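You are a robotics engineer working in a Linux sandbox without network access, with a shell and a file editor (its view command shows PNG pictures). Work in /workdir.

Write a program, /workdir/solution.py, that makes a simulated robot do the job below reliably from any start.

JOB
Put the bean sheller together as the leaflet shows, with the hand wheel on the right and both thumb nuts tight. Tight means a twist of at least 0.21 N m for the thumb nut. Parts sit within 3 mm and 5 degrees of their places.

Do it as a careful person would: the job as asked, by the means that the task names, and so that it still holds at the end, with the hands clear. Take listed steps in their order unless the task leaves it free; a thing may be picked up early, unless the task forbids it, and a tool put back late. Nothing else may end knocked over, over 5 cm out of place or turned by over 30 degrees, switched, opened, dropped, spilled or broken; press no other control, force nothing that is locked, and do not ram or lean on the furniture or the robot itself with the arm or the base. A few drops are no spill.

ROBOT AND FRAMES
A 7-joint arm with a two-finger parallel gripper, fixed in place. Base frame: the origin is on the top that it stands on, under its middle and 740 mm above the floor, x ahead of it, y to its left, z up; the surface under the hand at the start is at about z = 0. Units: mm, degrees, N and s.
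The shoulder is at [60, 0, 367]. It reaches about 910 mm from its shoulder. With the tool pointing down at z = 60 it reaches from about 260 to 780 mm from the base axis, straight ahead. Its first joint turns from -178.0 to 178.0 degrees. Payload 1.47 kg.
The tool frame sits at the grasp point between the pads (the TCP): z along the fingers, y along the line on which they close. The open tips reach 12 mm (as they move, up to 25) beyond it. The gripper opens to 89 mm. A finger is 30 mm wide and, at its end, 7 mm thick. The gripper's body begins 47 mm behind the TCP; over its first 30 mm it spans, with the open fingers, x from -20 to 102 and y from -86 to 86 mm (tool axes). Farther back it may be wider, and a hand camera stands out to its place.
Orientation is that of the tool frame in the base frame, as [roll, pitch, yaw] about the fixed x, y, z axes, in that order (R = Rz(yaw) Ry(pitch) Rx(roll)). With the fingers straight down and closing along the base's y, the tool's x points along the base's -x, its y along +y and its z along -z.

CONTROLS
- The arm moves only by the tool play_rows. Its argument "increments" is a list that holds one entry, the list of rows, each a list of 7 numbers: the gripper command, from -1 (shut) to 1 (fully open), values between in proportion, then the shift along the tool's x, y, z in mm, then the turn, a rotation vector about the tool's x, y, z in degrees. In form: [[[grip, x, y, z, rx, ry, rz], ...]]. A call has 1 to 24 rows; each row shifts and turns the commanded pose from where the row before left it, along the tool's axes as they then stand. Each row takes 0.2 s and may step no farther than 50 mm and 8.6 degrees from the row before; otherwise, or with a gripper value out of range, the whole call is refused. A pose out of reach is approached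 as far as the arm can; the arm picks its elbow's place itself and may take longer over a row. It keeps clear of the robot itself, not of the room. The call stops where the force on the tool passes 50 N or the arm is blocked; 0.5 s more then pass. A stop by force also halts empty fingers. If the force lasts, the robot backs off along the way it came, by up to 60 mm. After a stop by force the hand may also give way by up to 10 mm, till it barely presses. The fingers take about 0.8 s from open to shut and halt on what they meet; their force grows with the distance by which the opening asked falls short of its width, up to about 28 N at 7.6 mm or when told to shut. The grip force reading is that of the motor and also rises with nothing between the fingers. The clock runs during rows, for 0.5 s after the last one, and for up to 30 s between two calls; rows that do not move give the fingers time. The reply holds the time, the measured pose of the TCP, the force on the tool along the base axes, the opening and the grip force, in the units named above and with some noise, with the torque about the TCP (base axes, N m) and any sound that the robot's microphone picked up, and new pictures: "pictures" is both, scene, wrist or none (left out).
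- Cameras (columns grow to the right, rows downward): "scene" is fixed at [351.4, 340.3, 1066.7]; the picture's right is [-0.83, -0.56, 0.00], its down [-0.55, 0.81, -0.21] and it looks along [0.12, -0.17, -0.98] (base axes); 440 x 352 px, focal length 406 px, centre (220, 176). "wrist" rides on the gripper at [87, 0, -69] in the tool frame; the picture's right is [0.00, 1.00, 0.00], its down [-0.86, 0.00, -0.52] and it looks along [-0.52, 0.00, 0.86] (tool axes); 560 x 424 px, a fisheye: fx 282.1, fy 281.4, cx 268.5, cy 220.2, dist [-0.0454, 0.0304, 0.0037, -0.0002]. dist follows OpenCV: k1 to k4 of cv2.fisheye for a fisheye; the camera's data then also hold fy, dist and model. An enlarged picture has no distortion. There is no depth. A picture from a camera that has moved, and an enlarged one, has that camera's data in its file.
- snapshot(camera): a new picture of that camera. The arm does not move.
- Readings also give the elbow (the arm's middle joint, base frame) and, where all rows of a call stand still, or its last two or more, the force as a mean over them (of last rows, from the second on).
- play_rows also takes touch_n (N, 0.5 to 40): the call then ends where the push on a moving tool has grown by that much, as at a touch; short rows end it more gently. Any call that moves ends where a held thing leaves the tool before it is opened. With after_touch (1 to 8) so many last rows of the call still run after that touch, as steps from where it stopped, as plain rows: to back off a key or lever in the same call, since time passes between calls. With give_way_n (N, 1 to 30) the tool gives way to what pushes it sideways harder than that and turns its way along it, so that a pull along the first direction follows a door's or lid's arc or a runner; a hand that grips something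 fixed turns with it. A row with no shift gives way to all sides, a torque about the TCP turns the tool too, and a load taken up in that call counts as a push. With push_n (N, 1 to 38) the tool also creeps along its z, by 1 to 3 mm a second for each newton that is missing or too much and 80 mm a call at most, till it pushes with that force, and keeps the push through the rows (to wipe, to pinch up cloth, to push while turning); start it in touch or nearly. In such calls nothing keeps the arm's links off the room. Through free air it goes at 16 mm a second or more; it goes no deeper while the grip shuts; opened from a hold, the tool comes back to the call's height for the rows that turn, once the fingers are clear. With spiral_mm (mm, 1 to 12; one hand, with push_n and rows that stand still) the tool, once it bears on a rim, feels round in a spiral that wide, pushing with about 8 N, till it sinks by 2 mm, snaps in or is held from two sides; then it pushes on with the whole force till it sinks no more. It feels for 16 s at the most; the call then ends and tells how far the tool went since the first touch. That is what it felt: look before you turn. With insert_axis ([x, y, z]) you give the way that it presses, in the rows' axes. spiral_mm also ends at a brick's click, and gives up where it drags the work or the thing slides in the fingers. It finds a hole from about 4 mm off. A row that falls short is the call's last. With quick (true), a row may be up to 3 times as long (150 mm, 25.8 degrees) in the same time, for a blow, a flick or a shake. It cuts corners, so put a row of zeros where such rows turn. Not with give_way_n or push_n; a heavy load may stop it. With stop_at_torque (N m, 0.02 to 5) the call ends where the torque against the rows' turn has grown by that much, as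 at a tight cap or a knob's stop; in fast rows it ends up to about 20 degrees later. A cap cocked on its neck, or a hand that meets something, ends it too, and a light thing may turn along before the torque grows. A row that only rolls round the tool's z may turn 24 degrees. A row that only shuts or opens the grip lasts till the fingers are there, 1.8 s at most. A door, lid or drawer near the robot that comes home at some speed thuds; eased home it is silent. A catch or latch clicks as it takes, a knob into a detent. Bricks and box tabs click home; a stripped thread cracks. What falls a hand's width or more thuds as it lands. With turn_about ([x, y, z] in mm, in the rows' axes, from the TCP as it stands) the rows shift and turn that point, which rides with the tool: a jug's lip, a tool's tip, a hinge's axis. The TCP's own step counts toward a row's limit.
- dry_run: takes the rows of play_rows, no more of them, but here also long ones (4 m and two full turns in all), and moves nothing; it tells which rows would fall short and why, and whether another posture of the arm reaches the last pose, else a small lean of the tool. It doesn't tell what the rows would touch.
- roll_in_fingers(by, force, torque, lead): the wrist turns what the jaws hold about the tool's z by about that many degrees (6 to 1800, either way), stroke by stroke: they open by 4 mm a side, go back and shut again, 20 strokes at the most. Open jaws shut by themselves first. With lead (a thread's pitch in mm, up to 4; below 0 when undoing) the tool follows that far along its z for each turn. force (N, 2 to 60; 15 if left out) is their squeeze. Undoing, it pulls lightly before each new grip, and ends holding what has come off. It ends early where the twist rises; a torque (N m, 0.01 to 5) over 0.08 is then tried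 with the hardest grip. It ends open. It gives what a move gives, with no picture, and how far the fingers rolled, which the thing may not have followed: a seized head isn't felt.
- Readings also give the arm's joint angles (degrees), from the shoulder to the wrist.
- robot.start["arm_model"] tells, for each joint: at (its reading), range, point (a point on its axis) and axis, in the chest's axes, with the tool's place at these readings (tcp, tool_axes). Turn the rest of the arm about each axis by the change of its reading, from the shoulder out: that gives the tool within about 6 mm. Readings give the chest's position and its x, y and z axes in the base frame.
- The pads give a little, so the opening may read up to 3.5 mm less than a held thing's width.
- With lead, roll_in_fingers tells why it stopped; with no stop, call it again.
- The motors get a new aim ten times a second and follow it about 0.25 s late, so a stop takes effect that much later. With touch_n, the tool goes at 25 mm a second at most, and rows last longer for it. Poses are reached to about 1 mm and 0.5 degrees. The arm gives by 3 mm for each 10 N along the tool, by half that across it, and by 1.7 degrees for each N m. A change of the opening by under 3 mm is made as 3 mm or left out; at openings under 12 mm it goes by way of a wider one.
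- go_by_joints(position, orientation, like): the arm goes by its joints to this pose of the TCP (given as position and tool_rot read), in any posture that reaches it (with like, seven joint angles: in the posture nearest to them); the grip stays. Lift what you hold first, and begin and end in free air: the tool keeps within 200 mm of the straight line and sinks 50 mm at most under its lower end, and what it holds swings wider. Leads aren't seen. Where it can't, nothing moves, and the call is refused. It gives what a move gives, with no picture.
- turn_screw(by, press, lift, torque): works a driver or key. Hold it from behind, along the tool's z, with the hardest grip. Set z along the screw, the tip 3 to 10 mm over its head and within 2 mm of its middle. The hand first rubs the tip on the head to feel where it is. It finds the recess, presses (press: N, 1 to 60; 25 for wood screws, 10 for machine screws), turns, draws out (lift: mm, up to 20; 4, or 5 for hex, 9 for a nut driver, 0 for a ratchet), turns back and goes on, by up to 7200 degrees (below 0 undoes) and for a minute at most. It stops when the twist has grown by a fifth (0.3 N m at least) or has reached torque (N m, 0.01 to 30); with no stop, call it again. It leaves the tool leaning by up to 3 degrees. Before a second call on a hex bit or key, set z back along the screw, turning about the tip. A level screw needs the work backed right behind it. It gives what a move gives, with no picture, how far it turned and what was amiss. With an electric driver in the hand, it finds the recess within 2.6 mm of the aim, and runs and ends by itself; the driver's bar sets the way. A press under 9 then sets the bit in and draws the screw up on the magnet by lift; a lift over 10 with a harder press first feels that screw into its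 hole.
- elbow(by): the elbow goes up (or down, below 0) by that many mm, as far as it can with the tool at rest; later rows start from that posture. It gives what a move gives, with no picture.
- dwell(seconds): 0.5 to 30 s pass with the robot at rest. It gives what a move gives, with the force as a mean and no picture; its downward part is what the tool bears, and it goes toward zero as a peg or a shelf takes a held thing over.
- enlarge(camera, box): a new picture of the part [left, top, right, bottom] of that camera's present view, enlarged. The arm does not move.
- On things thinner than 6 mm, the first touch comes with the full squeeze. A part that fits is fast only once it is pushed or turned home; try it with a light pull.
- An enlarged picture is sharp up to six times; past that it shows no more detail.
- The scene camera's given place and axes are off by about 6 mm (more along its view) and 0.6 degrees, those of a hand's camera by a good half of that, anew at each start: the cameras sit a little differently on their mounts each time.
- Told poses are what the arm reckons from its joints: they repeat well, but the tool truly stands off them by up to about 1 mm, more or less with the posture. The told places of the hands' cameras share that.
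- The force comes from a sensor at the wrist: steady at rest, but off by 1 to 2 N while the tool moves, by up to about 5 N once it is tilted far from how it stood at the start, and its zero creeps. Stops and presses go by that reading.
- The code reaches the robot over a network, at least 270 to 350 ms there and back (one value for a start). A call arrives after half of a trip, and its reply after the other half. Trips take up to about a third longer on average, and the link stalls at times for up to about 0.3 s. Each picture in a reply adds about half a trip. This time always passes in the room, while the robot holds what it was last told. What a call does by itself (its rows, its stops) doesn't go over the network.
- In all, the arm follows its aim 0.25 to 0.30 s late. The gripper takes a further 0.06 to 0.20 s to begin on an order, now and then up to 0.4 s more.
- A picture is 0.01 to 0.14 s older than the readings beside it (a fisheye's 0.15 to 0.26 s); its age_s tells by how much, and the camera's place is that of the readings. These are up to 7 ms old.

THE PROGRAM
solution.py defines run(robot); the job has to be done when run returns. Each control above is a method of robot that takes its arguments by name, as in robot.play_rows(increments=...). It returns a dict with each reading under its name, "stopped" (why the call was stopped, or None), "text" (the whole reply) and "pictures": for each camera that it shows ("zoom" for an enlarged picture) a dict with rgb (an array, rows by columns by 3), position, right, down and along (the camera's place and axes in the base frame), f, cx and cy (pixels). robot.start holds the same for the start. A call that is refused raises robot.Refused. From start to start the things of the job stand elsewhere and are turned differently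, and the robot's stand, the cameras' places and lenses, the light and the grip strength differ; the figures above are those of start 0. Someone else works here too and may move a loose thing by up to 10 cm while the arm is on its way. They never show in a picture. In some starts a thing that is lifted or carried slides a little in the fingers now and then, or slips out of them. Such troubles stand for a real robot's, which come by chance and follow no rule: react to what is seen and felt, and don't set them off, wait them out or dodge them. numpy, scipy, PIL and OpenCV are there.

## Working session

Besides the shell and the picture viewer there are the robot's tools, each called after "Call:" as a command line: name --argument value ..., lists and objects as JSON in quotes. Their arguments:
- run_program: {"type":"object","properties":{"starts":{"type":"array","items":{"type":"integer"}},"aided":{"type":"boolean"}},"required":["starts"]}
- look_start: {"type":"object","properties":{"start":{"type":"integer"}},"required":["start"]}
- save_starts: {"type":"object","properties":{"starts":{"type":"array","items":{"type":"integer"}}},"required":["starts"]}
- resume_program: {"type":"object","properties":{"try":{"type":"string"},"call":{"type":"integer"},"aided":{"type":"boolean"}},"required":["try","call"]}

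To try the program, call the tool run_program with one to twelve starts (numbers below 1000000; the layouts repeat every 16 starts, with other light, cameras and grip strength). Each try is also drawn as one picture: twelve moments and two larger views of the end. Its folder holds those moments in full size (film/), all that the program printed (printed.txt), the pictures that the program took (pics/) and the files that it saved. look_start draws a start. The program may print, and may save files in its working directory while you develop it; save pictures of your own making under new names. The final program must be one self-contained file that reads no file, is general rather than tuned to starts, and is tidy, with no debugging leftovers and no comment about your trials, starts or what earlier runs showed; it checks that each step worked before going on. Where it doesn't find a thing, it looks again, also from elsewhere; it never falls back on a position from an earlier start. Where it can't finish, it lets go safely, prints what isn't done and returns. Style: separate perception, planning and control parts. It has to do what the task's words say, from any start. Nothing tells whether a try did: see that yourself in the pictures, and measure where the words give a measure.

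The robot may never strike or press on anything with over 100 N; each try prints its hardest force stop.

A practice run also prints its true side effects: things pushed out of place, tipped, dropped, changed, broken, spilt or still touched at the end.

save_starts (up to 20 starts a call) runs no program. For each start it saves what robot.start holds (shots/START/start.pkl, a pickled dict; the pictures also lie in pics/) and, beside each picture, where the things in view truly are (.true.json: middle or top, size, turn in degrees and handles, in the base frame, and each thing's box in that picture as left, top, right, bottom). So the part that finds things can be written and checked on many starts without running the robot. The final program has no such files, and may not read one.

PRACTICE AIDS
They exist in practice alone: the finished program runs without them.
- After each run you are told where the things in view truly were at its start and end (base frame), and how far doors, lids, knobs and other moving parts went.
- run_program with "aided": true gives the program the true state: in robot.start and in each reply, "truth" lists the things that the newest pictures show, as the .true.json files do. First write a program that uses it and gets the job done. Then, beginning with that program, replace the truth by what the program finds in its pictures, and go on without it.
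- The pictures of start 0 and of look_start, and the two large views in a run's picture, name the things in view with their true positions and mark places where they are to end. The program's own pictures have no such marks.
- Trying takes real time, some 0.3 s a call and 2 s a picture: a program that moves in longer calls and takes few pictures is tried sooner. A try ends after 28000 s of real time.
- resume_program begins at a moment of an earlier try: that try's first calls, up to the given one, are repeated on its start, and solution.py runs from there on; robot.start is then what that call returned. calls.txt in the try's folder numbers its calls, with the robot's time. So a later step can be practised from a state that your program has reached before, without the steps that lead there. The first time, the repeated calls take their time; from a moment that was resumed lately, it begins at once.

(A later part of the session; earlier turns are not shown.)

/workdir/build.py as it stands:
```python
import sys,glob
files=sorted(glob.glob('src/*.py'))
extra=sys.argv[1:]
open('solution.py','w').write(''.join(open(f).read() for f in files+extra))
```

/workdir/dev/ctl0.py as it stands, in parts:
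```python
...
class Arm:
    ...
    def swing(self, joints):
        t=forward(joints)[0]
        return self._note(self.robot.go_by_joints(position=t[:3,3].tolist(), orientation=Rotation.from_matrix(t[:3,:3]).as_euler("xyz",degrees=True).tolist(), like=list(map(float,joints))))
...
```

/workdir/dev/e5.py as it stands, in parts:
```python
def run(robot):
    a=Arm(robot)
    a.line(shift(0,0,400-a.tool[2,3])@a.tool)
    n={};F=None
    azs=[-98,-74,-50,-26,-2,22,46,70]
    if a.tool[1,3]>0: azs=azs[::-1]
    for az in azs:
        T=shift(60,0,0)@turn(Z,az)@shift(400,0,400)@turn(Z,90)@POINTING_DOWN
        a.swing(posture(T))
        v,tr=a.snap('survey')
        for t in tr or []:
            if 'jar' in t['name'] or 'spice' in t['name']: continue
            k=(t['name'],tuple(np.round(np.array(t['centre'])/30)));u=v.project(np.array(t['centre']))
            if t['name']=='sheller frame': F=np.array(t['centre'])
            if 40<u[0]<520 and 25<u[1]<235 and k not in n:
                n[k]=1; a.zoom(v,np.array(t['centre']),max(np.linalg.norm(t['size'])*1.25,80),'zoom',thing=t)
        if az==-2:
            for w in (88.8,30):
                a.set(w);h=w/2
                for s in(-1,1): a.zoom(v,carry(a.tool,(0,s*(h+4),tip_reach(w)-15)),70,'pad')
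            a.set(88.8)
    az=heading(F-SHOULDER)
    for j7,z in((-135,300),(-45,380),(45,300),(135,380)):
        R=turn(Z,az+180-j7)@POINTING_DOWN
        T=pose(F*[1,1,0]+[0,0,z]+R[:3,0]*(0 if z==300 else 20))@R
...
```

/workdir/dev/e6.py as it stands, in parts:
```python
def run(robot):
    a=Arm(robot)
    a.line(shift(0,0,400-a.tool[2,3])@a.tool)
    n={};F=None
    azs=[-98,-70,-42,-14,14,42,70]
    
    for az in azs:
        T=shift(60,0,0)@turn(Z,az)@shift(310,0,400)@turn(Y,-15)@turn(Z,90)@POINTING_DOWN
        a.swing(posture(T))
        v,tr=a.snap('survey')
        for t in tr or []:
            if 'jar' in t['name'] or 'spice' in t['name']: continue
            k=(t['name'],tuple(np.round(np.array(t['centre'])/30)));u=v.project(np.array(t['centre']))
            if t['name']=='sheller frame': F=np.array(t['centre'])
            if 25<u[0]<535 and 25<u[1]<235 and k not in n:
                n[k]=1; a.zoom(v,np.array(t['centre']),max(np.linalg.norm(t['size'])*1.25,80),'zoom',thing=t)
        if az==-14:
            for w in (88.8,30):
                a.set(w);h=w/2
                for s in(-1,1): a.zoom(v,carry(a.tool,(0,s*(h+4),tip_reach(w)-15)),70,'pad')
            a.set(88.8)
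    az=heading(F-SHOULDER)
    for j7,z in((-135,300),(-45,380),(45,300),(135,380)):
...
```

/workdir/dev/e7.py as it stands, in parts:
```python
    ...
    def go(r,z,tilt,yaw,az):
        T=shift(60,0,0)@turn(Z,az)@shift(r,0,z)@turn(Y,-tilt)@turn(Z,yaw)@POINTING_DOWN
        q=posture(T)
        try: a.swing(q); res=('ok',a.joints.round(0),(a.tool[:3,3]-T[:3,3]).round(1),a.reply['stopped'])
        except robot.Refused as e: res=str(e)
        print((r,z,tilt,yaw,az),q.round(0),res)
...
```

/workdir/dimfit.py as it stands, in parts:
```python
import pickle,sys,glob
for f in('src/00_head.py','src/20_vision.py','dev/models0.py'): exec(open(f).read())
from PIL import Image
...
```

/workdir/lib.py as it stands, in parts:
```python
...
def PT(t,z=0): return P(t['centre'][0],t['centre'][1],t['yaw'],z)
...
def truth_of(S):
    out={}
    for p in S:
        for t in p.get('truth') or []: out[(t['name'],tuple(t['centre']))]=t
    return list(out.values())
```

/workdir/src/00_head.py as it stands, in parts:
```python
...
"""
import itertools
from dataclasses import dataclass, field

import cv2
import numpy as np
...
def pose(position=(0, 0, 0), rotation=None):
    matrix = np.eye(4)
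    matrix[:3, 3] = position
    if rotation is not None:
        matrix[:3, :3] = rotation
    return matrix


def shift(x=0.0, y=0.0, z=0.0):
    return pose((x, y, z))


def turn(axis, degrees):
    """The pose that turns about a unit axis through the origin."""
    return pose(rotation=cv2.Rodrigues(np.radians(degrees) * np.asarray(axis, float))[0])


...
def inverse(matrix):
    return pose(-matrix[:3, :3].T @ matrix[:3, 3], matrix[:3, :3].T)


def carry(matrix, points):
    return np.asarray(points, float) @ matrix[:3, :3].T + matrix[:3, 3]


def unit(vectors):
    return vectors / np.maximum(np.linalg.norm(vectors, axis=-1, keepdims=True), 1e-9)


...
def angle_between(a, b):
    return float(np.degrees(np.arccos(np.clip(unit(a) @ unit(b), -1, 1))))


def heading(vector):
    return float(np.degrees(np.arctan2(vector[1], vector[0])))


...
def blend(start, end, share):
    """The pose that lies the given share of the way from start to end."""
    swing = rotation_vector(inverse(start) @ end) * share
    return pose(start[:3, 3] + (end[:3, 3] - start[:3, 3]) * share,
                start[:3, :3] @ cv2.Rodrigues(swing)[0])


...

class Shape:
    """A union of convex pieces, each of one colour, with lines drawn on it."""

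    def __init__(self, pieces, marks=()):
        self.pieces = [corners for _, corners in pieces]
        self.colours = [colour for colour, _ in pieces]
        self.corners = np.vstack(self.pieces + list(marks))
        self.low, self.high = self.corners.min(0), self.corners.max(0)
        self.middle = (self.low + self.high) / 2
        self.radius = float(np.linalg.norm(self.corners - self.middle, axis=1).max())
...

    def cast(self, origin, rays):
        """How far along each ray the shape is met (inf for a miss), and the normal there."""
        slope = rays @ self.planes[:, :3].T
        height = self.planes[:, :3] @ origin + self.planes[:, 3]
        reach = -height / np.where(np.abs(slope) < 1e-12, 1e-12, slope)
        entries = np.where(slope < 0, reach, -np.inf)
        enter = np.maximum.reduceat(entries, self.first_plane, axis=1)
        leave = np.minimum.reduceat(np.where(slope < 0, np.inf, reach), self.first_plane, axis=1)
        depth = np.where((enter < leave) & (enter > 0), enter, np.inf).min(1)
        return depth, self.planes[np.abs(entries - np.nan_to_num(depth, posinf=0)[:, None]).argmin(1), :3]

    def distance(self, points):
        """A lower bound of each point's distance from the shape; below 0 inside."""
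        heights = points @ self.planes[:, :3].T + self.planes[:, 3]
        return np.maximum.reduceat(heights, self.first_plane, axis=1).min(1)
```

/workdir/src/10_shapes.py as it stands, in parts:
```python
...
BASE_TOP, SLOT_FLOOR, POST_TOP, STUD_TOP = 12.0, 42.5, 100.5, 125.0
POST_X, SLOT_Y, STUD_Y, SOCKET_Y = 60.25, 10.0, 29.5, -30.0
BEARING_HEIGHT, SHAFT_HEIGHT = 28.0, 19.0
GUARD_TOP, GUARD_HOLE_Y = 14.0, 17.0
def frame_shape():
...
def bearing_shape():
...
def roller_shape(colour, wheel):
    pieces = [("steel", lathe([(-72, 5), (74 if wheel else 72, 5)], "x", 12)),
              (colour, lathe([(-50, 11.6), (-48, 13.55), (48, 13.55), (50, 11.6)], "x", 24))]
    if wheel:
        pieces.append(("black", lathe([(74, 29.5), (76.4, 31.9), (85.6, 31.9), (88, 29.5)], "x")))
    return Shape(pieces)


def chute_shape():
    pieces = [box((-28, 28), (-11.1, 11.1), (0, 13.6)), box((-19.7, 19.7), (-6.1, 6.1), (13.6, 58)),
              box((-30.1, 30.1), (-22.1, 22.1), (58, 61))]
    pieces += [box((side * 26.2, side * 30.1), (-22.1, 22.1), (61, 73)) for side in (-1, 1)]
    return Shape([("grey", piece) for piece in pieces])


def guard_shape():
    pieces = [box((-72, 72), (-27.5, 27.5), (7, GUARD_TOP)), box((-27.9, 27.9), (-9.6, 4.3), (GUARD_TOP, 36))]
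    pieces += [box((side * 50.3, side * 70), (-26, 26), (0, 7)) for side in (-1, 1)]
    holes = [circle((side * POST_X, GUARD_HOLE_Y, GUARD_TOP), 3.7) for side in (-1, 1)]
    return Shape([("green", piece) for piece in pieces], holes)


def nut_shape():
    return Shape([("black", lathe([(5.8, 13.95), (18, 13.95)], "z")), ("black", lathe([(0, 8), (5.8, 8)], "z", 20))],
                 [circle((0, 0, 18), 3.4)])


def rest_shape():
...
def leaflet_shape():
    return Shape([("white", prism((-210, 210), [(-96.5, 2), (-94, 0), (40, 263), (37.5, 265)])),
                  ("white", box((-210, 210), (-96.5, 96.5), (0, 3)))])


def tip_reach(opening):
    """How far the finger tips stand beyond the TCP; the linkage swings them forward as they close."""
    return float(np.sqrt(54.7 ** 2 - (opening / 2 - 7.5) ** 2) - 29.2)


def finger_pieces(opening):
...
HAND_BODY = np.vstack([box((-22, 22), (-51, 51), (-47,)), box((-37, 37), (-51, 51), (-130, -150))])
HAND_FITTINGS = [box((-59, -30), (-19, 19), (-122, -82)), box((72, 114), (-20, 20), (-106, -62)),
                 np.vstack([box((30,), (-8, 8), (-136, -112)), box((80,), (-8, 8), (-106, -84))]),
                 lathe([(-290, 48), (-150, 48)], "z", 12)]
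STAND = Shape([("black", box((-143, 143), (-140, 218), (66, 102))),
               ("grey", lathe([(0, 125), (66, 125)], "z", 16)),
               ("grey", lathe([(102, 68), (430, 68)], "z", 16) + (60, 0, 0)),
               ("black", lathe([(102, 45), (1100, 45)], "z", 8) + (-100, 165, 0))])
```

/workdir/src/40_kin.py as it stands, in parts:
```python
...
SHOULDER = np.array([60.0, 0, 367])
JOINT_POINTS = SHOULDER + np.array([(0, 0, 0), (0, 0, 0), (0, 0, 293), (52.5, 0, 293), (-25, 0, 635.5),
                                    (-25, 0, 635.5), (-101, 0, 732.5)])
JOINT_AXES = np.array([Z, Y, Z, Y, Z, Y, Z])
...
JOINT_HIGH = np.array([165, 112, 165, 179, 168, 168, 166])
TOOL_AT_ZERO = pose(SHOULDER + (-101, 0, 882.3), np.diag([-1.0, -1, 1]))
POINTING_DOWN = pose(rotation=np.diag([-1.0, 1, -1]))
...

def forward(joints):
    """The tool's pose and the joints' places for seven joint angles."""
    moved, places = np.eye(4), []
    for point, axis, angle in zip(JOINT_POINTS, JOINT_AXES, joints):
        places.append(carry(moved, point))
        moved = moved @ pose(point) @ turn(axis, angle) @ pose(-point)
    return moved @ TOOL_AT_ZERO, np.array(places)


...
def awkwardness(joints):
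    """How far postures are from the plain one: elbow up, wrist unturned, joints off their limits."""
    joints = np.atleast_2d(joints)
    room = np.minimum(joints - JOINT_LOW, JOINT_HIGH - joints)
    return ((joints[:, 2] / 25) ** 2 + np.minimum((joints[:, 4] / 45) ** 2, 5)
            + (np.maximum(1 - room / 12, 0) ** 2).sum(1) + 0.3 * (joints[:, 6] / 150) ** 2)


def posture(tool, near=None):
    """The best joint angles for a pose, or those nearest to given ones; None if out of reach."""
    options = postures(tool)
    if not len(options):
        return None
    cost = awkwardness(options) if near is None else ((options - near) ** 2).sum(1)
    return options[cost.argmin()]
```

```bash
cd /workdir && python3 - <<'E'
s=open('src/10_shapes.py').read()
s=s.replace("[(-96.5, 2), (-94, 0), (40, 263), (37.5, 265)]","[(-96.5, 2), (-94, 0), (57, 263), (54.5, 265)]")
open('src/10_shapes.py','w').write(s)
s=open('src/00_head.py').read()
s=s.replace('''import itertools
from dataclasses import dataclass, field
''','''import itertools
from dataclasses import dataclass, field, replace
from functools import cached_property, lru_cache
''')
s=s.replace('''class Shape:
''','''def surface_points(pieces, spacing):
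    """Points strewn over the faces of convex pieces, their corners among them."""
    points = []
    for corners in pieces:
        for triangle in corners[ConvexHull(corners).simplices]:
            count = int(np.linalg.norm(triangle - np.roll(triangle, 1, 0), axis=1).max() / spacing) + 1
            shares = np.array([(i, j, count - i - j) for i in range(count + 1) for j in range(count + 1 - i)])
            points.append(shares @ triangle / count)
    points = np.vstack(points)
    _, distinct = np.unique(np.round(points / spacing).astype(int), axis=0, return_index=True)
    return np.vstack([points[distinct]] + list(pieces))


class Shape:
''')
s=s.replace('''    def cast(self, origin, rays):''','''    @cached_property
    def skin(self):
        return surface_points(self.pieces, 6)

    def lowest(self, place):
        return float(carry(place, self.corners)[:, 2].min())

    def cast(self, origin, rays):''')
open('src/00_head.py','w').write(s)
s=open('src/40_kin.py').read()
s=s.replace('''def forward(joints):
    """The tool's pose and the joints' places for seven joint angles."""
    moved, places = np.eye(4), []
    for point, axis, angle in zip(JOINT_POINTS, JOINT_AXES, joints):
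        places.append(carry(moved, point))
        moved = moved @ pose(point) @ turn(axis, angle) @ pose(-point)
    return moved @ TOOL_AT_ZERO, np.array(places)
''','''def forward(joints):
    """The tool's pose for seven joint angles, and the centres of the balls that stand for the arm."""
    links = [np.eye(4)]
    for point, axis, angle in zip(JOINT_POINTS, JOINT_AXES, joints):
        links.append(links[-1] @ pose(point) @ turn(axis, angle) @ pose(-point))
    balls = [carry(links[link], SHOULDER + point) for link, point, _ in ARM_BALLS]
    return links[-1] @ TOOL_AT_ZERO, np.array(balls)
''')
s=s.replace('''TOOL_AT_ZERO =''','''ARM_BALLS = [(3, (52.5, 0, 293), 75), (4, (-25, 0, 380), 60), (4, (-25, 0, 470), 55), (5, (-25, 0, 560), 70),
             (5, (-25, 0, 635.5), 80), (6, (-101, 0, 635.5), 65)]
TOOL_AT_ZERO =''')
open('src/40_kin.py','w').write(s)
E
cat > src/15_parts.py <<'E'


# --------------------------------------------------------------------------
# The parts: how they lie, how they can be held and where they belong
# --------------------------------------------------------------------------

@dataclass(eq=False)
class Grip:
    """The tool's pose in a part's frame. Only a grip that `fits` serves to build the part in."""
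    tool: np.ndarray
    width: float
    cost: float
    fits: bool

    @property
    def opening(self):
        return self.width + 18


def grips_about(centre, closing, width, depths, leans=range(-45, 46, 15), cost=0.0, fits=True):
    """Grips that close along one axis, from above or leaning, with the tips this far past the centre."""
    down = unit(closing * closing[2] - Z) if abs(closing[2]) < 0.99 else X
    upright = pose(rotation=np.array([np.cross(closing, down), closing, down]).T)
    return [Grip(pose(centre) @ upright @ turn(Y, lean) @ turn(Z, flip) @ shift(z=depth - tip_reach(width)),
                 width, cost + 0.6 * rank, fits)
            for rank, depth in enumerate(depths) for lean in leans for flip in (0, 180)]


def grips_round(centre, closing, width, depths=(4, -1)):
    """Grips from all round one axis, to stand a fallen part up."""
    return grips_about(centre, closing, width, depths, range(-180, 180, 15), cost=1.5, fits=False)


@dataclass(eq=False)
class Kind:
    name: str
    shape: Shape
    colour: str
    grips: list = field(default_factory=list)
    alike: list = field(default_factory=lambda: [np.eye(4)])
    fallen: list = field(default_factory=list)
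    upright: np.ndarray = field(default_factory=lambda: np.eye(4))

    def lying(self, attitude):
        """The pose on the table, with its middle over the origin, for a rotation of the shape."""
        middle = carry(attitude, self.shape.middle)
        return shift(-middle[0], -middle[1], -self.shape.lowest(attitude)) @ attitude


def roller_kind(name, colour, wheel):
    grips = []
    for roll, x in itertools.product((0, -20, 20, -40, 40), (18, 0, -18)):
        off_balance = abs(x - 18 * wheel) / 18
        grips += grips_about((x, 0, 0), turn(X, roll)[:3, 1], 27.1, (7, 2), cost=1.5 * off_balance)
    ends = (0,) if wheel else (0, 180)
    alike = [turn(X, roll) @ turn(Z, end) for end in ends for roll in (0, -20, 20, -40, 40)]
    return Kind(name, roller_shape(colour, wheel), colour, grips, alike, upright=turn(Y, -8.4 * wheel))


END_FOR_END = [np.eye(4), turn(Z, 180)]
FRAME = Kind("frame", frame_shape(), "green")
REST = Kind("roller rest", rest_shape(), "brown", alike=END_FOR_END)
LEAFLET = Kind("leaflet", leaflet_shape(), "white")
BEARING = Kind("bearing", bearing_shape(), "brass",
               grips_about((0, 0, 20), X, 19.1, (4, -1)) + grips_round((0, 0, 15), X, 19.1)
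               + grips_round((0, 0, 17), Y, 34.2),
               END_FOR_END, [turn(Y, 90), turn(X, 90), turn(X, 180)])
DRIVE_ROLLER = roller_kind("drive roller", "black", wheel=True)
PRESSURE_ROLLER = roller_kind("pressure roller", "cream", wheel=False)
CHUTE = Kind("chute", chute_shape(), "grey",
             grips_about((0, 0, 66), X, 60.2, (7,)) + grips_round((0, 0, 64), X, 60.2)
             + grips_round((0, 0, 34), X, 39.4) + grips_round((0, 0, 34), Y, 12.2),
             END_FOR_END, [turn(X, 79.3), turn(Y, 87.9), turn(X, 180)])
GUARD = Kind("guard", guard_shape(), "green",
             grips_about((0, -2.65, 27), Y, 13.9, (9, 3, -1))
             + grips_about((0, -2.65, 27), X, 55.8, (9, 3, -1), cost=0.5))
NUT = Kind("thumb nut", nut_shape(), "black",
           [replace(grip, fits=grip.fits and abs(grip.tool[2, 2]) > 0.999)
            for yaw in range(0, 180, 30)
            for grip in grips_about((0, 0, 12), turn(Z, yaw)[:3, 0], 27.9, (5, -1), range(-135, 136, 15))],
           [turn(Z, yaw) for yaw in range(0, 360, 30)], [turn(X, 180), turn(X, 90)])


@dataclass(eq=False)
class Seat:
    """Where a part belongs in the frame, how far above that it enters, and how high it may be let go."""
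    name: str
    kind: Kind
    place: np.ndarray
    entry: float
    free_fall: float = 0.0


def bearing_seats(name, floor):
    return [Seat(f"{side} {name} bearing", BEARING, shift(x, SLOT_Y, floor), POST_TOP - floor, 8.0)
            for side, x in (("left", -POST_X), ("right", POST_X))]


def roller_seat(kind, floor):
    return Seat(kind.name, kind, shift(0, SLOT_Y, floor + SHAFT_HEIGHT), 23.0)


UPPER_FLOOR = SLOT_FLOOR + BEARING_HEIGHT
SEATS = [*bearing_seats("lower", SLOT_FLOOR), roller_seat(DRIVE_ROLLER, SLOT_FLOOR),
         *bearing_seats("upper", UPPER_FLOOR), roller_seat(PRESSURE_ROLLER, UPPER_FLOOR),
         Seat("chute", CHUTE, shift(0, SOCKET_Y, BASE_TOP), 14.0),
         Seat("guard", GUARD, shift(0, STUD_Y - GUARD_HOLE_Y, POST_TOP), STUD_TOP - POST_TOP),
         *[Seat(f"{side} thumb nut", NUT, shift(x, STUD_Y, POST_TOP + GUARD_TOP), STUD_TOP - POST_TOP - GUARD_TOP)
           for side, x in (("left", -POST_X), ("right", POST_X))]]


@dataclass(eq=False)
class Thing:
    kind: Kind
    place: np.ndarray

    @property
    def middle(self):
        return carry(self.place, self.kind.shape.middle)

    @property
    def body(self):
        return self.kind.shape, self.place


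@dataclass
class World:
    """What is known of the table: loose things, built-in parts, other clutter and the walls."""
    things: list = field(default_factory=list)
    built: dict = field(default_factory=dict)
    clutter: list = field(default_factory=list)
    walls: list = field(default_factory=list)

    def of_kind(self, kind):
        return [thing for thing in self.things if thing.kind is kind]

    @property
    def frame(self):
        return self.of_kind(FRAME)[0]

    def built_bodies(self):
        return [(seat.kind.shape, self.frame.place @ place) for seat, place in self.built.items()]

    def bodies(self, without=None):
        return [thing.body for thing in self.things if thing is not without] + self.built_bodies()


@dataclass
class Load:
    """A part in the fingers, with its pose in the tool's frame."""
    kind: Kind
    place: np.ndarray
    grip: Grip
E
cat > src/42_plan.py <<'E'


# --------------------------------------------------------------------------
# Planning: free room, grips and routes
# --------------------------------------------------------------------------

TRAVEL_HEIGHT = 138.0
LIFT = 12.0
BALL_RADII = np.array([radius for _, _, radius in ARM_BALLS], float)
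TUCKED = posture(shift(400, 0, 400) @ turn(Z, 180) @ POINTING_DOWN)


@lru_cache(maxsize=None)
def hand_points(opening):
    fingers = finger_pieces(opening)
    return np.vstack([surface_points(fingers[0::3] + fingers[1::3], 5),
                      surface_points(fingers[2::3] + [HAND_BODY], 7), surface_points(HAND_FITTINGS, 14)])


class Room:
    """Tells how much room the robot has to spare, beyond a margin round each thing."""
    AMPLE = 25.0

    def __init__(self, world, without=None):
        margins = {FRAME: 1.0, REST: 2.0, LEAFLET: 10.0}
        solids = [(*thing.body, margins.get(thing.kind, 3.0)) for thing in world.things if thing is not without]
        solids += [(*body, 1.0) for body in world.built_bodies()] + [(*body, 6.0) for body in world.clutter]
        solids.append((STAND, np.eye(4), 6.0))
        self.solids = [(shape, inverse(place), margin) for shape, place, margin in solids]
        self.middles = np.array([carry(place, shape.middle) for shape, place, _ in solids])
        self.radii = np.array([shape.radius + margin for shape, _, margin in solids])
        self.walls = world.walls

    def spare(self, points, radii=0.0):
        radii = np.broadcast_to(radii, len(points))
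        least = min([self.AMPLE] + [(points @ normal - radii).min() - offset - 15 for normal, offset in self.walls])
        nearest = np.clip(self.middles, points.min(0), points.max(0))
        close = np.linalg.norm(nearest - self.middles, axis=1) - self.radii - radii.max() < self.AMPLE
        for shape, to_shape, margin in itertools.compress(self.solids, close):
            local = carry(to_shape, points)
            near = np.maximum(shape.low - local, local - shape.high).max(1) - radii - margin < least
            if near.any():
                least = min(least, (shape.distance(local[near]) - radii[near]).min() - margin)
        return least

    def for_hand(self, tool, opening):
        points = carry(tool, hand_points(round(opening)))
        return self.spare(points) if points[:, 2].min() > 1.5 else -1.0

    def for_load(self, tool, load):
        return self.spare(carry(tool @ load.place, load.kind.shape.skin)) if load else self.AMPLE

    def for_arm(self, joints):
        return self.spare(forward(joints)[1], BALL_RADII)


def lowest_point(tool, opening, load=None):
    hand = carry(tool, hand_points(round(opening)))[:, 2].min()
    return min(hand, load.kind.shape.lowest(tool @ load.place)) if load else hand


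def tilt(tool):
    return angle_between(tool[:3, 2], -Z)


def between(start, end, step=15.0):
    count = int(np.linalg.norm(end[:3, 3] - start[:3, 3]) / step) + 1
    return [blend(start, end, i / count) for i in range(count + 1)]


@dataclass
class Station:
    """A pose for the tool among the things, and the pose and posture above from which it gets there."""
    tool: np.ndarray
    hover: np.ndarray
    joints: np.ndarray
    cost: float


def station(room, tool, hover, opening, spare=Room.AMPLE):
    """The station for a straight way between hover and tool, or None if that is blocked or out of reach."""
    spare = min(spare, room.for_hand(tool, opening))
    low = posture(tool) if spare > 0 else None
    high = None if low is None else posture(hover, low)
    if high is None or np.abs(high - low).max() > 60:
        return None
    for place in between(tool, hover)[1:]:
        spare = min(spare, room.for_hand(place, opening))
        if spare <= 0:
            return None
    spare = min(spare, room.for_arm(low), room.for_arm(high))
    cost = tilt_cost(tool) + awkwardness([low, high]).max() + 3 * (1 - min(spare / 12, 1)) ** 2
    return Station(tool, hover, high, cost) if spare > 0 else None


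def tilt_cost(tool):
    return (tilt(tool) / 25) ** 2


def table_station(room, kind, place, grip):
    """The station at which a part that lies at this place is picked up or put down."""
    tool, load = place @ grip.tool, Load(kind, inverse(grip.tool), grip)
    if tilt(tool) > 56 or not clears(kind, grip):
        return None
    hover = tool @ shift(z=(TRAVEL_HEIGHT - lowest_point(tool, grip.width, load)) / tool[2, 2])
    found = station(room, tool, hover, grip.opening)
    if found and all(room.for_load(step, load) > -1.5 for step in between(shift(z=LIFT) @ tool, hover)):
        return found
    return None


@lru_cache(maxsize=None)
def clears(kind, grip):
    """Whether the hand keeps off the part itself, but for the pads' faces."""
    return kind.shape.distance(carry(grip.tool, hand_points(round(grip.width + 5)))).min() > 1.0


def seat_station(room, seat, place, load):
    """The station at which a held part goes straight down to this place, or as near as it may be let go."""
    seated = place @ inverse(load.place)
    if tilt(seated) > 50:
        return None
    opening = load.grip.width + 8
    hover = shift(z=TRAVEL_HEIGHT - lowest_point(seated, opening, load)) @ seated
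    if room.for_load(hover, load) <= 0:
        return None
    for fall in np.arange(0, seat.free_fall + 0.1, 2.0):
        tool = shift(z=fall) @ seated
        found = room.for_hand(tool, opening) > 0 and station(room, tool, hover, opening)
        if found:
            return replace(found, cost=found.cost + 0.2 * fall)
    return None


@dataclass
class Transfer:
    """One pick and place; `seat` is None where the part is only set down in a better way."""
    thing: Thing
    grip: Grip
    pick: Station
    goal: np.ndarray
    put: Station
    seat: Seat
    cost: float


def best_transfer(room, thing, grips, goals, put_station, seat=None):
    """The cheapest way to bring a thing to one of the goal poses with one of the grips."""
    options = [(grip.cost + tilt_cost(thing.place @ grip.tool) + tilt_cost(goal @ grip.tool), grip, goal)
               for grip in grips if tilt(thing.place @ grip.tool) < 56
               for goal in goals if tilt(goal @ grip.tool) < 56]
    picks, puts, best = {}, {}, None
    for least, grip, goal in sorted(options, key=lambda option: option[0]):
        if best and least >= best.cost - 1:
            break
        if grip not in picks:
            picks[grip] = table_station(room, thing.kind, thing.place, grip)
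        if not picks[grip]:
            continue
        key = (grip.width, *np.round(goal @ grip.tool, 1).flat)
        if key not in puts:
            puts[key] = put_station(goal, grip)
        if puts[key]:
            cost = grip.cost + picks[grip].cost + puts[key].cost
            if not best or cost < best.cost:
                best = Transfer(thing, grip, picks[grip], goal, puts[key], seat, cost)
    return best


def plan_fitting(world, thing, seat, shunned=()):
    room, kind = Room(world, thing), thing.kind
    return best_transfer(room, thing, [grip for grip in kind.grips if grip.fits and grip not in shunned],
                         [world.frame.place @ seat.place @ same for same in kind.alike],
                         lambda goal, grip: seat_station(room, seat, goal, Load(kind, inverse(grip.tool), grip)), seat)


def plan_route(room, start, end, opening, load=None):
    """Postures that lead from one posture to another by straight moves of the joints, or None."""
    def spare(joints):
        tool, balls = forward(joints)
        return min(room.for_hand(tool, opening), room.for_load(tool, load), room.spare(balls, BALL_RADII),
                   lowest_point(tool, opening, load) - TRAVEL_HEIGHT + 16)

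    def free(a, b):
        if (*a, *b) not in tested:
            wanted = min(8.0, spare(a) - 1, spare(b) - 1)
            count = int(np.abs((b - a) * (1, 1, 1, 1, 0.5, 0.5, 0.25)).max() / 1.5) + 2
            tested[(*a, *b)] = all(spare(joints) > wanted for joints in np.linspace(a, b, count)[1:-1])
        return tested[(*a, *b)]

    def escapes(joints):
        tool, tucked = forward(joints)[0], np.r_[heading(forward(joints)[0][:3, 3] - SHOULDER), TUCKED[1:6], joints[6]]
        raised = [(posture(shift(z=rise) @ tool, joints), rise) for rise in (40, 100, 180, 260)]
        ways = [([], 0)] + [([high], rise) for high, rise in raised if high is not None and spare(high) > 0]
        if spare(tucked) > 0:
            ways += [(way + [tucked], cost + 300) for way, cost in ways]
        return ways

    tested = {}
    pairs = sorted(itertools.product(escapes(start), escapes(end)), key=lambda pair: pair[0][1] + pair[1][1])
    for (out, _), (back, _) in pairs:
        route = [start, *out, *back[::-1], end]
        if all(free(a, b) for a, b in zip(route, route[1:])):
            return [joints for a, b in zip(route, route[1:])
                    for joints in np.linspace(a, b, int(np.abs(b - a)[:4].max() / 50) + 2)[1:]]
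    return None
E
cat > t4.py <<'E'
exec(open('lib.py').read())
import json
KN={'sheller frame':FRAME,'roller bearing':BEARING,'drive roller':DRIVE_ROLLER,'pressure roller':PRESSURE_ROLLER,'feed chute':CHUTE,'finger guard':GUARD,'thumb nut':NUT,'sheller leaflet':LEAFLET,'roller rest':REST}
def thing_of(t):
    k=KN[t['name']];c=t['centre']
    if k is DRIVE_ROLLER: T=PT(t,36)@shift(-8) if c[2]>33 else PT(t)@k.lying(k.upright)
    elif k is PRESSURE_ROLLER: T=PT(t,c[2])
    else: T=PT(t)
    return Thing(k,T)
def layout(n):
    tr={}
    for f in glob.glob(f'shots/{n}/**/*.true.json',recursive=True)+glob.glob(f'shots/{n+16}/**/*.true.json',recursive=True)+glob.glob(f'shots/{n+32}/**/*.true.json',recursive=True):
        j=json.load(open(f));j=j if isinstance(j,list) else j['things']
        for t in j:
            if t['name'] in KN: tr[(t['name'],tuple(np.round(np.array(t['centre'])/8)))]=t
    if n<8:
        for t in truth_of(load(f'011_start{96+n}')):
            if t['name'] in KN: tr[(t['name'],tuple(np.round(np.array(t['centre'])/8)))]=t
    w=World([thing_of(t) for t in tr.values()])
    L=w.of_kind(LEAFLET)[0].place
    for nrm,p in((-L[:3,1],carry(L,(0,105,0))),(L[:3,0],carry(L,(-560,0,0)))): w.walls.append((nrm,nrm@p))
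    return w
if __name__=='__main__':
  for n in eval(sys.argv[1]):
    w=layout(n);out=[];t0=time.time();q=TUCKED
    for seat in SEATS:
        c=[p for p in (plan_fitting(w,t,seat) for t in w.of_kind(seat.kind)) if p]
        if not c: out.append(f'{seat.kind.name[:5]}:'+('NONE' if w.of_kind(seat.kind) else '-'));th=(w.of_kind(seat.kind) or [None])[0]
        else:
            p=min(c,key=lambda p:p.cost);th=p.thing
            r1=plan_route(Room(w),q,p.pick.joints,p.grip.opening);r2=plan_route(Room(w,th),p.pick.joints,p.put.joints,p.grip.width,Load(th.kind,inverse(p.grip.tool),p.grip));q=p.put.joints
            out.append(f'{seat.kind.name[:5]}:{p.cost:.1f} t{tilt(p.pick.tool):.0f}/{tilt(p.put.tool):.0f} r{len(r1 or [])}{len(r2 or [])}')
        if th: w.things.remove(th)
        w.built[seat]=seat.place
    print(n,round(time.time()-t0),' | '.join(out))
E
python3 t4.py "range(16)"
```

```text
0 5 beari:1.0 t0/0 r22 | beari:1.1 t0/0 r11 | drive:1.7 t20/0 r11 | beari:0.4 t0/0 r11 | beari:3.8 t0/0 r22 | press:0.2 t0/0 r11 | chute:0.8 t0/0 r22 | guard:4.4 t30/30 r13 | thumb:NONE | thumb:NONE
1 6 beari:1.1 t0/0 r42 | beari:1.1 t0/0 r11 | drive:1.3 t20/0 r11 | beari:NONE | beari:NONE | press:0.2 t0/0 r22 | chute:0.8 t0/0 r22 | guard:0.4 t0/0 r11 | thumb:0.9 t0/0 r43 | thumb:2.1 t0/0 r11
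2 11 beari:1.2 t0/0 r11 | beari:2.1 t15/15 r12 | drive:4.2 t20/20 r11 | beari:0.7 t0/0 r12 | beari:7.5 t15/15 r11 | press:2.0 t15/15 r22 | chute:2.1 t15/15 r22 | guard:1.4 t15/15 r22 | thumb:0.7 t0/0 r12 | thumb:NONE
3 4 beari:1.1 t0/0 r11 | beari:1.1 t0/0 r12 | drive:0.7 t0/0 r11 | beari:0.8 t0/0 r22 | beari:5.6 t15/15 r23 | press:0.5 t0/0 r11 | chute:3.0 t15/15 r21 | guard:0.5 t0/0 r24 | thumb:0.9 t0/0 r22 | thumb:0.8 t0/0 r11
4 5 beari:1.1 t0/0 r21 | beari:1.1 t0/0 r11 | drive:3.6 t21/15 r12 | beari:0.9 t0/0 r22 | beari:6.2 t0/0 r11 | press:0.1 t0/0 r11 | chute:0.9 t0/0 r22 | guard:5.3 t30/30 r12 | thumb:0.9 t0/0 r21 | thumb:NONE
5 12 beari:4.1 t30/30 r22 | beari:1.1 t0/0 r22 | drive:NONE | beari:4.9 t30/30 r22 | beari:5.6 t0/0 r12 | press:1.6 t0/20 r21 | chute:0.9 t0/0 r22 | guard:2.0 t15/15 r33 | thumb:8.6 t0/0 r12 | thumb:NONE
6 4 beari:1.1 t0/0 r12 | beari:1.2 t15/15 r21 | drive:1.1 t0/20 r22 | beari:3.0 t15/15 r12 | beari:NONE | press:1.6 t0/20 r12 | chute:0.9 t0/0 r22 | guard:2.2 t15/15 r11 | thumb:0.7 t0/0 r11 | thumb:NONE
7 4 beari:1.1 t0/0 r22 | beari:1.2 t0/0 r21 | drive:1.0 t20/0 r13 | beari:0.7 t0/0 r12 | beari:4.1 t0/0 r11 | press:0.1 t0/0 r11 | chute:0.9 t0/0 r11 | guard:11.6 t45/45 r13 | thumb:0.7 t0/0 r22 | thumb:0.9 t0/0 r21
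8 5 beari:1.1 t0/0 r22 | beari:1.1 t0/0 r22 | drive:NONE | beari:1.4 t0/0 r11 | beari:5.1 t0/0 r11 | press:1.6 t20/0 r11 | chute:0.7 t0/0 r11 | guard:0.2 t0/0 r22 | thumb:0.7 t0/0 r12 | thumb:0.8 t0/0 r21Traceback (most recent call last):
  File "/workdir/t4.py", line 25, in <module>
    w=layout(n);out=[];t0=time.time();q=TUCKED
  File "/workdir/t4.py", line 20, in layout
    L=w.of_kind(LEAFLET)[0].place
      ~~~~~~~~~~~~~~~~~~^^^
IndexError: list index out of range
```

```bash
cd /workdir && python3 - <<'E'
s=open('dev/e5.py').read()
s=s.replace("shift(400,0,400)@turn(Z,90)","shift(330,0,400)@turn(Z,90)").replace("if 40<u[0]<520","if 25<u[0]<535")
s=s.replace("if a.tool[1,3]>0: azs=azs[::-1]","")
s=s.replace("        a.swing(posture(T))\n","        try: a.swing(posture(T))\n        except robot.Refused as e: print(az,e); continue\n")
s=s.replace("if az==-2:","if False:")
s=s.replace("def run(robot):","def run(robot):\n    try: run_(robot)\n    except Exception as e: print(repr(e))\ndef run_(robot):")
open('dev/e6.py','w').write(s)
E
python3 build.py dev/ctl0.py dev/e6.py && python3 -c "import solution"
```

```text
(no output)
```

Call:
run_program --starts '[104,105,106,107,108,109,110,111]' --aided true

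```text
start 104: the program ran to its end; ended at 49 s after 42 calls; force stops 0; side effects: none; picture: runs/014_start104/film.png
truly, at the start (base frame, mm): sheller frame middle [286.0, 217.0, 63.0], turned -6.0 degrees; roller bearing middle [408.0, 576.0, 14.0], turned 69.0 degrees; roller bearing middle [303.0, 613.0, 14.0], turned -179.0 degrees; roller bearing middle [440.0, 259.0, 14.0], turned -116.0 degrees; roller bearing middle [238.0, 453.0, 14.0], turned 98.0 degrees; drive roller middle [190.0, -13.0, 22.0], turned 94.0 degrees; pressure roller middle [314.0, -46.0, 36.0], turned -93.0 degrees; feed chute middle [268.0, 373.0, 37.0], turned -129.0 degrees; finger guard middle [417.0, 484.0, 18.0], turned -151.0 degrees; thumb nut middle [343.0, 95.0, 9.0], turned -128.0 degrees; thumb nut middle [464.0, -57.0, 9.0], turned -95.0 degrees; sheller leaflet middle [576.0, 200.0, 133.0], turned -90.0 degrees; roller rest middle [278.0, -45.0, 20.0], turned -93.0 degrees
truly, at the end (base frame, mm): sheller frame middle [286.0, 217.0, 63.0], turned -6.0 degrees; roller bearing middle [408.0, 576.0, 14.0], turned 69.0 degrees; roller bearing middle [303.0, 613.0, 14.0], turned -179.0 degrees; roller bearing middle [440.0, 259.0, 14.0], turned -116.0 degrees; roller bearing middle [238.0, 453.0, 14.0], turned 98.0 degrees; drive roller middle [190.0, -13.0, 22.0], turned 94.0 degrees; pressure roller middle [314.0, -46.0, 36.0], turned -93.0 degrees; feed chute middle [268.0, 373.0, 37.0], turned -129.0 degrees; finger guard middle [417.0, 484.0, 18.0], turned -151.0 degrees; thumb nut middle [343.0, 95.0, 9.0], turned -128.0 degrees; thumb nut middle [464.0, -57.0, 9.0], turned -95.0 degrees; sheller leaflet middle [576.0, 200.0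, 133.0], turned -90.0 degrees; roller rest middle [278.0, -45.0, 20.0], turned -93.0 degrees

start 105: the program ran to its end; ended at 44 s after 42 calls; force stops 0; side effects: none; picture: runs/014_start105/film.png
truly, at the start (base frame, mm): sheller frame middle [363.0, 138.0, 63.0], turned 171.0 degrees; roller bearing middle [508.0, -50.0, 14.0], turned 94.0 degrees; roller bearing middle [509.0, 25.0, 14.0], turned -134.0 degrees; roller bearing middle [581.0, 1.0, 14.0], turned 20.0 degrees; roller bearing middle [571.0, 118.0, 14.0], turned -168.0 degrees; drive roller middle [86.0, -246.0, 21.0], turned -144.0 degrees; pressure roller middle [211.0, -372.0, 36.0], turned -140.0 degrees; feed chute middle [480.0, 246.0, 37.0], turned 115.0 degrees; finger guard middle [674.0, 83.0, 18.0], turned 48.0 degrees; thumb nut middle [280.0, -237.0, 9.0], turned -39.0 degrees; thumb nut middle [359.0, -207.0, 9.0], turned -8.0 degrees; sheller leaflet middle [513.0, -301.0, 133.0], turned -135.0 degrees
truly, at the end (base frame, mm): sheller frame middle [363.0, 138.0, 63.0], turned 171.0 degrees; roller bearing middle [508.0, -50.0, 14.0], turned 94.0 degrees; roller bearing middle [509.0, 25.0, 14.0], turned -134.0 degrees; roller bearing middle [581.0, 1.0, 14.0], turned 20.0 degrees; roller bearing middle [571.0, 118.0, 14.0], turned -168.0 degrees; drive roller middle [86.0, -246.0, 21.0], turned -144.0 degrees; pressure roller middle [211.0, -372.0, 36.0], turned -140.0 degrees; feed chute middle [480.0, 246.0, 37.0], turned 115.0 degrees; finger guard middle [674.0, 83.0, 18.0], turned 48.0 degrees; thumb nut middle [280.0, -237.0, 9.0], turned -39.0 degrees; thumb nut middle [359.0, -207.0, 9.0], turned -8.0 degrees

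start 106: the program ran to its end; ended at 48 s after 42 calls; force stops 0; side effects: none; picture: runs/014_start106/film.png
truly, at the start (base frame, mm): sheller frame middle [396.0, 130.0, 63.0], turned 36.0 degrees; roller bearing middle [607.0, 164.0, 14.0], turned 172.0 degrees; roller bearing middle [596.0, 74.0, 14.0], turned 104.0 degrees; roller bearing middle [641.0, 236.0, 14.0], turned 147.0 degrees; roller bearing middle [689.0, 320.0, 14.0], turned 105.0 degrees; drive roller middle [251.0, -24.0, 36.0], turned -165.0 degrees; pressure roller middle [278.0, -92.0, 36.0], turned -165.0 degrees; feed chute middle [545.0, 218.0, 37.0], turned 35.0 degrees; finger guard middle [800.0, 311.0, 18.0], turned 27.0 degrees; thumb nut middle [435.0, -114.0, 9.0], turned -145.0 degrees; thumb nut middle [449.0, -294.0, 9.0], turned -15.0 degrees; sheller leaflet middle [658.0, -77.0, 133.0], turned -135.0 degrees; roller rest middle [268.0, -56.0, 20.0], turned -165.0 degrees
truly, at the end (base frame, mm): sheller frame middle [396.0, 130.0, 63.0], turned 36.0 degrees; roller bearing middle [607.0, 164.0, 14.0], turned 172.0 degrees; roller bearing middle [596.0, 74.0, 14.0], turned 104.0 degrees; roller bearing middle [641.0, 236.0, 14.0], turned 147.0 degrees; roller bearing middle [689.0, 320.0, 14.0], turned 105.0 degrees; drive roller middle [251.0, -24.0, 36.0], turned -165.0 degrees; pressure roller middle [278.0, -92.0, 36.0], turned -165.0 degrees; feed chute middle [545.0, 218.0, 37.0], turned 35.0 degrees; finger guard middle [800.0, 311.0, 18.0], turned 27.0 degrees; thumb nut middle [435.0, -114.0, 9.0], turned -145.0 degrees; thumb nut middle [449.0, -294.0, 9.0], turned -15.0 degrees; roller rest middle [268.0, -56.0, 20.0],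 turned -165.0 degrees; sheller leaflet middle [658.0, -77.0, 133.0], turned -135.0 degrees

start 107: the program ran to its end; ended at 47 s after 42 calls; force stops 0; side effects: none; picture: runs/014_start107/film.png
truly, at the start (base frame, mm): sheller frame middle [316.0, -117.0, 63.0], turned -142.0 degrees; roller bearing middle [620.0, 33.0, 14.0], turned -177.0 degrees; roller bearing middle [246.0, -9.0, 14.0], turned 15.0 degrees; roller bearing middle [238.0, 127.0, 14.0], turned -165.0 degrees; roller bearing middle [518.0, -37.0, 14.0], turned -159.0 degrees; drive roller middle [90.0, -204.0, 36.0], turned -124.0 degrees; pressure roller middle [154.0, -237.0, 36.0], turned -124.0 degrees; feed chute middle [474.0, 123.0, 37.0], turned 115.0 degrees; finger guard middle [698.0, 117.0, 18.0], turned -129.0 degrees; thumb nut middle [176.0, -360.0, 9.0], turned 177.0 degrees; thumb nut middle [135.0, -426.0, 9.0], turned -176.0 degrees; sheller leaflet middle [530.0, -292.0, 133.0], turned -135.0 degrees
truly, at the end (base frame, mm): sheller frame middle [316.0, -117.0, 63.0], turned -142.0 degrees; roller bearing middle [620.0, 33.0, 14.0], turned -177.0 degrees; roller bearing middle [246.0, -9.0, 14.0], turned 15.0 degrees; roller bearing middle [238.0, 127.0, 14.0], turned -165.0 degrees; roller bearing middle [518.0, -37.0, 14.0], turned -159.0 degrees; drive roller middle [90.0, -204.0, 36.0], turned -124.0 degrees; pressure roller middle [154.0, -237.0, 36.0], turned -124.0 degrees; feed chute middle [474.0, 123.0, 37.0], turned 115.0 degrees; finger guard middle [698.0, 117.0, 18.0], turned -129.0 degrees; thumb nut middle [176.0, -360.0, 9.0], turned 177.0 degrees; thumb nut middle [135.0, -426.0, 9.0], turned -176.0 degrees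; sheller leaflet middle [530.0, -292.0, 133.0], turned -135.0 degrees; roller rest middle [124.0, -217.0, 20.0], turned -124.0 degrees

start 108: the program ran to its end; ended at 49 s after 42 calls; force stops 0; side effects: none; picture: runs/014_start108/film.png
truly, at the start (base frame, mm): sheller frame middle [287.0, 116.0, 63.0], turned -102.0 degrees; roller bearing middle [173.0, 362.0, 14.0], turned -12.0 degrees; roller bearing middle [200.0, 449.0, 14.0], turned 9.0 degrees; roller bearing middle [425.0, 145.0, 14.0], turned -71.0 degrees; roller bearing middle [415.0, 65.0, 14.0], turned -150.0 degrees; drive roller middle [274.0, -101.0, 36.0], turned -99.0 degrees; pressure roller middle [347.0, -104.0, 36.0], turned -99.0 degrees; feed chute middle [256.0, 608.0, 37.0], turned 162.0 degrees; finger guard middle [290.0, 316.0, 18.0], turned -75.0 degrees; thumb nut middle [435.0, -30.0, 9.0], turned 56.0 degrees; thumb nut middle [561.0, -110.0, 9.0], turned -62.0 degrees; sheller leaflet middle [583.0, 155.0, 133.0], turned -91.0 degrees
truly, at the end (base frame, mm): sheller frame middle [287.0, 116.0, 63.0], turned -102.0 degrees; roller bearing middle [173.0, 362.0, 14.0], turned -12.0 degrees; roller bearing middle [200.0, 449.0, 14.0], turned 9.0 degrees; roller bearing middle [425.0, 145.0, 14.0], turned -71.0 degrees; roller bearing middle [415.0, 65.0, 14.0], turned -150.0 degrees; drive roller middle [274.0, -101.0, 36.0], turned -99.0 degrees; pressure roller middle [347.0, -104.0, 36.0], turned -99.0 degrees; feed chute middle [256.0, 608.0, 37.0], turned 162.0 degrees; finger guard middle [290.0, 316.0, 18.0], turned -75.0 degrees; thumb nut middle [435.0, -30.0, 9.0], turned 56.0 degrees; thumb nut middle [561.0, -110.0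, 9.0], turned -62.0 degrees; roller rest middle [311.0, -99.0, 20.0], turned -99.0 degrees; sheller leaflet middle [583.0, 155.0, 133.0], turned -91.0 degrees

start 109: the program ran to its end; ended at 48 s after 42 calls; force stops 0; side effects: none; picture: runs/014_start109/film.png
truly, at the start (base frame, mm): sheller frame middle [271.0, 201.0, 63.0], turned -99.0 degrees; roller bearing middle [394.0, 140.0, 14.0], turned 54.0 degrees; roller bearing middle [307.0, 612.0, 14.0], turned 151.0 degrees; roller bearing middle [349.0, 466.0, 14.0], turned -72.0 degrees; roller bearing middle [432.0, 531.0, 14.0], turned -54.0 degrees; drive roller middle [198.0, -102.0, 36.0], turned -97.0 degrees; pressure roller middle [270.0, -103.0, 36.0], turned -97.0 degrees; feed chute middle [407.0, 397.0, 37.0], turned -62.0 degrees; finger guard middle [206.0, 473.0, 18.0], turned 59.0 degrees; thumb nut middle [346.0, 49.0, 9.0], turned 27.0 degrees; thumb nut middle [402.0, -28.0, 9.0], turned 70.0 degrees; sheller leaflet middle [585.0, 166.0, 133.0], turned -91.0 degrees; roller rest middle [234.0, -98.0, 20.0], turned -97.0 degrees
truly, at the end (base frame, mm): sheller frame middle [271.0, 201.0, 63.0], turned -99.0 degrees; roller bearing middle [394.0, 140.0, 14.0], turned 54.0 degrees; roller bearing middle [307.0, 612.0, 14.0], turned 151.0 degrees; roller bearing middle [349.0, 466.0, 14.0], turned -72.0 degrees; roller bearing middle [432.0, 531.0, 14.0], turned -54.0 degrees; drive roller middle [198.0, -102.0, 36.0], turned -97.0 degrees; pressure roller middle [270.0, -103.0, 36.0], turned -97.0 degrees; feed chute middle [407.0, 397.0, 37.0], turned -62.0 degrees; finger guard middle [206.0, 473.0, 18.0], turned 59.0 degrees; thumb nut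 middle [346.0, 49.0, 9.0], turned 27.0 degrees; thumb nut middle [402.0, -28.0, 9.0], turned 70.0 degrees; sheller leaflet middle [585.0, 166.0, 133.0], turned -91.0 degrees

start 110: the program ran to its end; ended at 47 s after 42 calls; force stops 0; side effects: none; picture: runs/014_start110/film.png
truly, at the start (base frame, mm): sheller frame middle [322.0, 250.0, 63.0], turned -90.0 degrees; roller bearing middle [296.0, 404.0, 14.0], turned 49.0 degrees; roller bearing middle [437.0, 254.0, 14.0], turned 126.0 degrees; roller bearing middle [351.0, 115.0, 14.0], turned -163.0 degrees; roller bearing middle [208.0, 350.0, 14.0], turned -147.0 degrees; drive roller middle [320.0, -13.0, 36.0], turned -117.0 degrees; pressure roller middle [388.0, -38.0, 36.0], turned -117.0 degrees; feed chute middle [403.0, 409.0, 37.0], turned -7.0 degrees; finger guard middle [421.0, 654.0, 18.0], turned 70.0 degrees; thumb nut middle [443.0, 197.0, 9.0], turned 114.0 degrees; thumb nut middle [428.0, 106.0, 9.0], turned 148.0 degrees; sheller leaflet middle [576.0, 250.0, 133.0], turned -90.0 degrees; roller rest middle [355.0, -22.0, 20.0], turned -117.0 degrees
truly, at the end (base frame, mm): sheller frame middle [322.0, 250.0, 63.0], turned -90.0 degrees; roller bearing middle [296.0, 404.0, 14.0], turned 49.0 degrees; roller bearing middle [437.0, 254.0, 14.0], turned 126.0 degrees; roller bearing middle [351.0, 115.0, 14.0], turned -163.0 degrees; roller bearing middle [208.0, 350.0, 14.0], turned -147.0 degrees; drive roller middle [320.0, -13.0, 36.0], turned -117.0 degrees; pressure roller middle [388.0, -38.0, 36.0], turned -117.0 degrees; feed chute middle [403.0, 409.0, 37.0], turned -7.0 degrees; finger guard middle [421.0, 654.0, 18.0], turned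 70.0 degrees; thumb nut middle [443.0, 197.0, 9.0], turned 114.0 degrees; thumb nut middle [428.0, 106.0, 9.0], turned 148.0 degrees; sheller leaflet middle [576.0, 250.0, 133.0], turned -90.0 degrees; roller rest middle [355.0, -22.0, 20.0], turned -117.0 degrees

start 111: the program ran to its end; ended at 50 s after 42 calls; force stops 0; side effects: none; picture: runs/014_start111/film.png
truly, at the start (base frame, mm): sheller frame middle [350.0, 175.0, 63.0], turned 99.0 degrees; roller bearing middle [380.0, 437.0, 14.0], turned 85.0 degrees; roller bearing middle [421.0, 370.0, 14.0], turned 26.0 degrees; roller bearing middle [346.0, 340.0, 14.0], turned -174.0 degrees; roller bearing middle [214.0, 292.0, 14.0], turned 7.0 degrees; drive roller middle [240.0, -85.0, 36.0], turned -74.0 degrees; pressure roller middle [307.0, -58.0, 36.0], turned -74.0 degrees; feed chute middle [242.0, 374.0, 37.0], turned -154.0 degrees; finger guard middle [494.0, 531.0, 18.0], turned -153.0 degrees; thumb nut middle [383.0, -49.0, 9.0], turned 175.0 degrees; thumb nut middle [464.0, -22.0, 9.0], turned -175.0 degrees; sheller leaflet middle [582.0, 227.0, 133.0], turned -90.0 degrees
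truly, at the end (base frame, mm): sheller frame middle [350.0, 175.0, 63.0], turned 99.0 degrees; roller bearing middle [380.0, 437.0, 14.0], turned 85.0 degrees; roller bearing middle [421.0, 370.0, 14.0], turned 26.0 degrees; roller bearing middle [346.0, 340.0, 14.0], turned -174.0 degrees; roller bearing middle [214.0, 292.0, 14.0], turned 7.0 degrees; drive roller middle [240.0, -85.0, 36.0], turned -74.0 degrees; pressure roller middle [307.0, -58.0, 36.0], turned -74.0 degrees; feed chute middle [242.0, 374.0, 37.0], turned -154.0 degrees; finger guard middle [494.0, 531.0, 18.0], turned -153.0 degrees; thumb nut middle [383.0, -49.0, 9.0], turned 175.0 degrees; thumb nut middle [464.0, -22.0, 9.0], turned -175.0 degrees; sheller leaflet middle [582.0, 227.0, 133.0], turned -90.0 degrees; roller rest middle [272.0, -68.0, 20.0], turned -74.0 degrees
```

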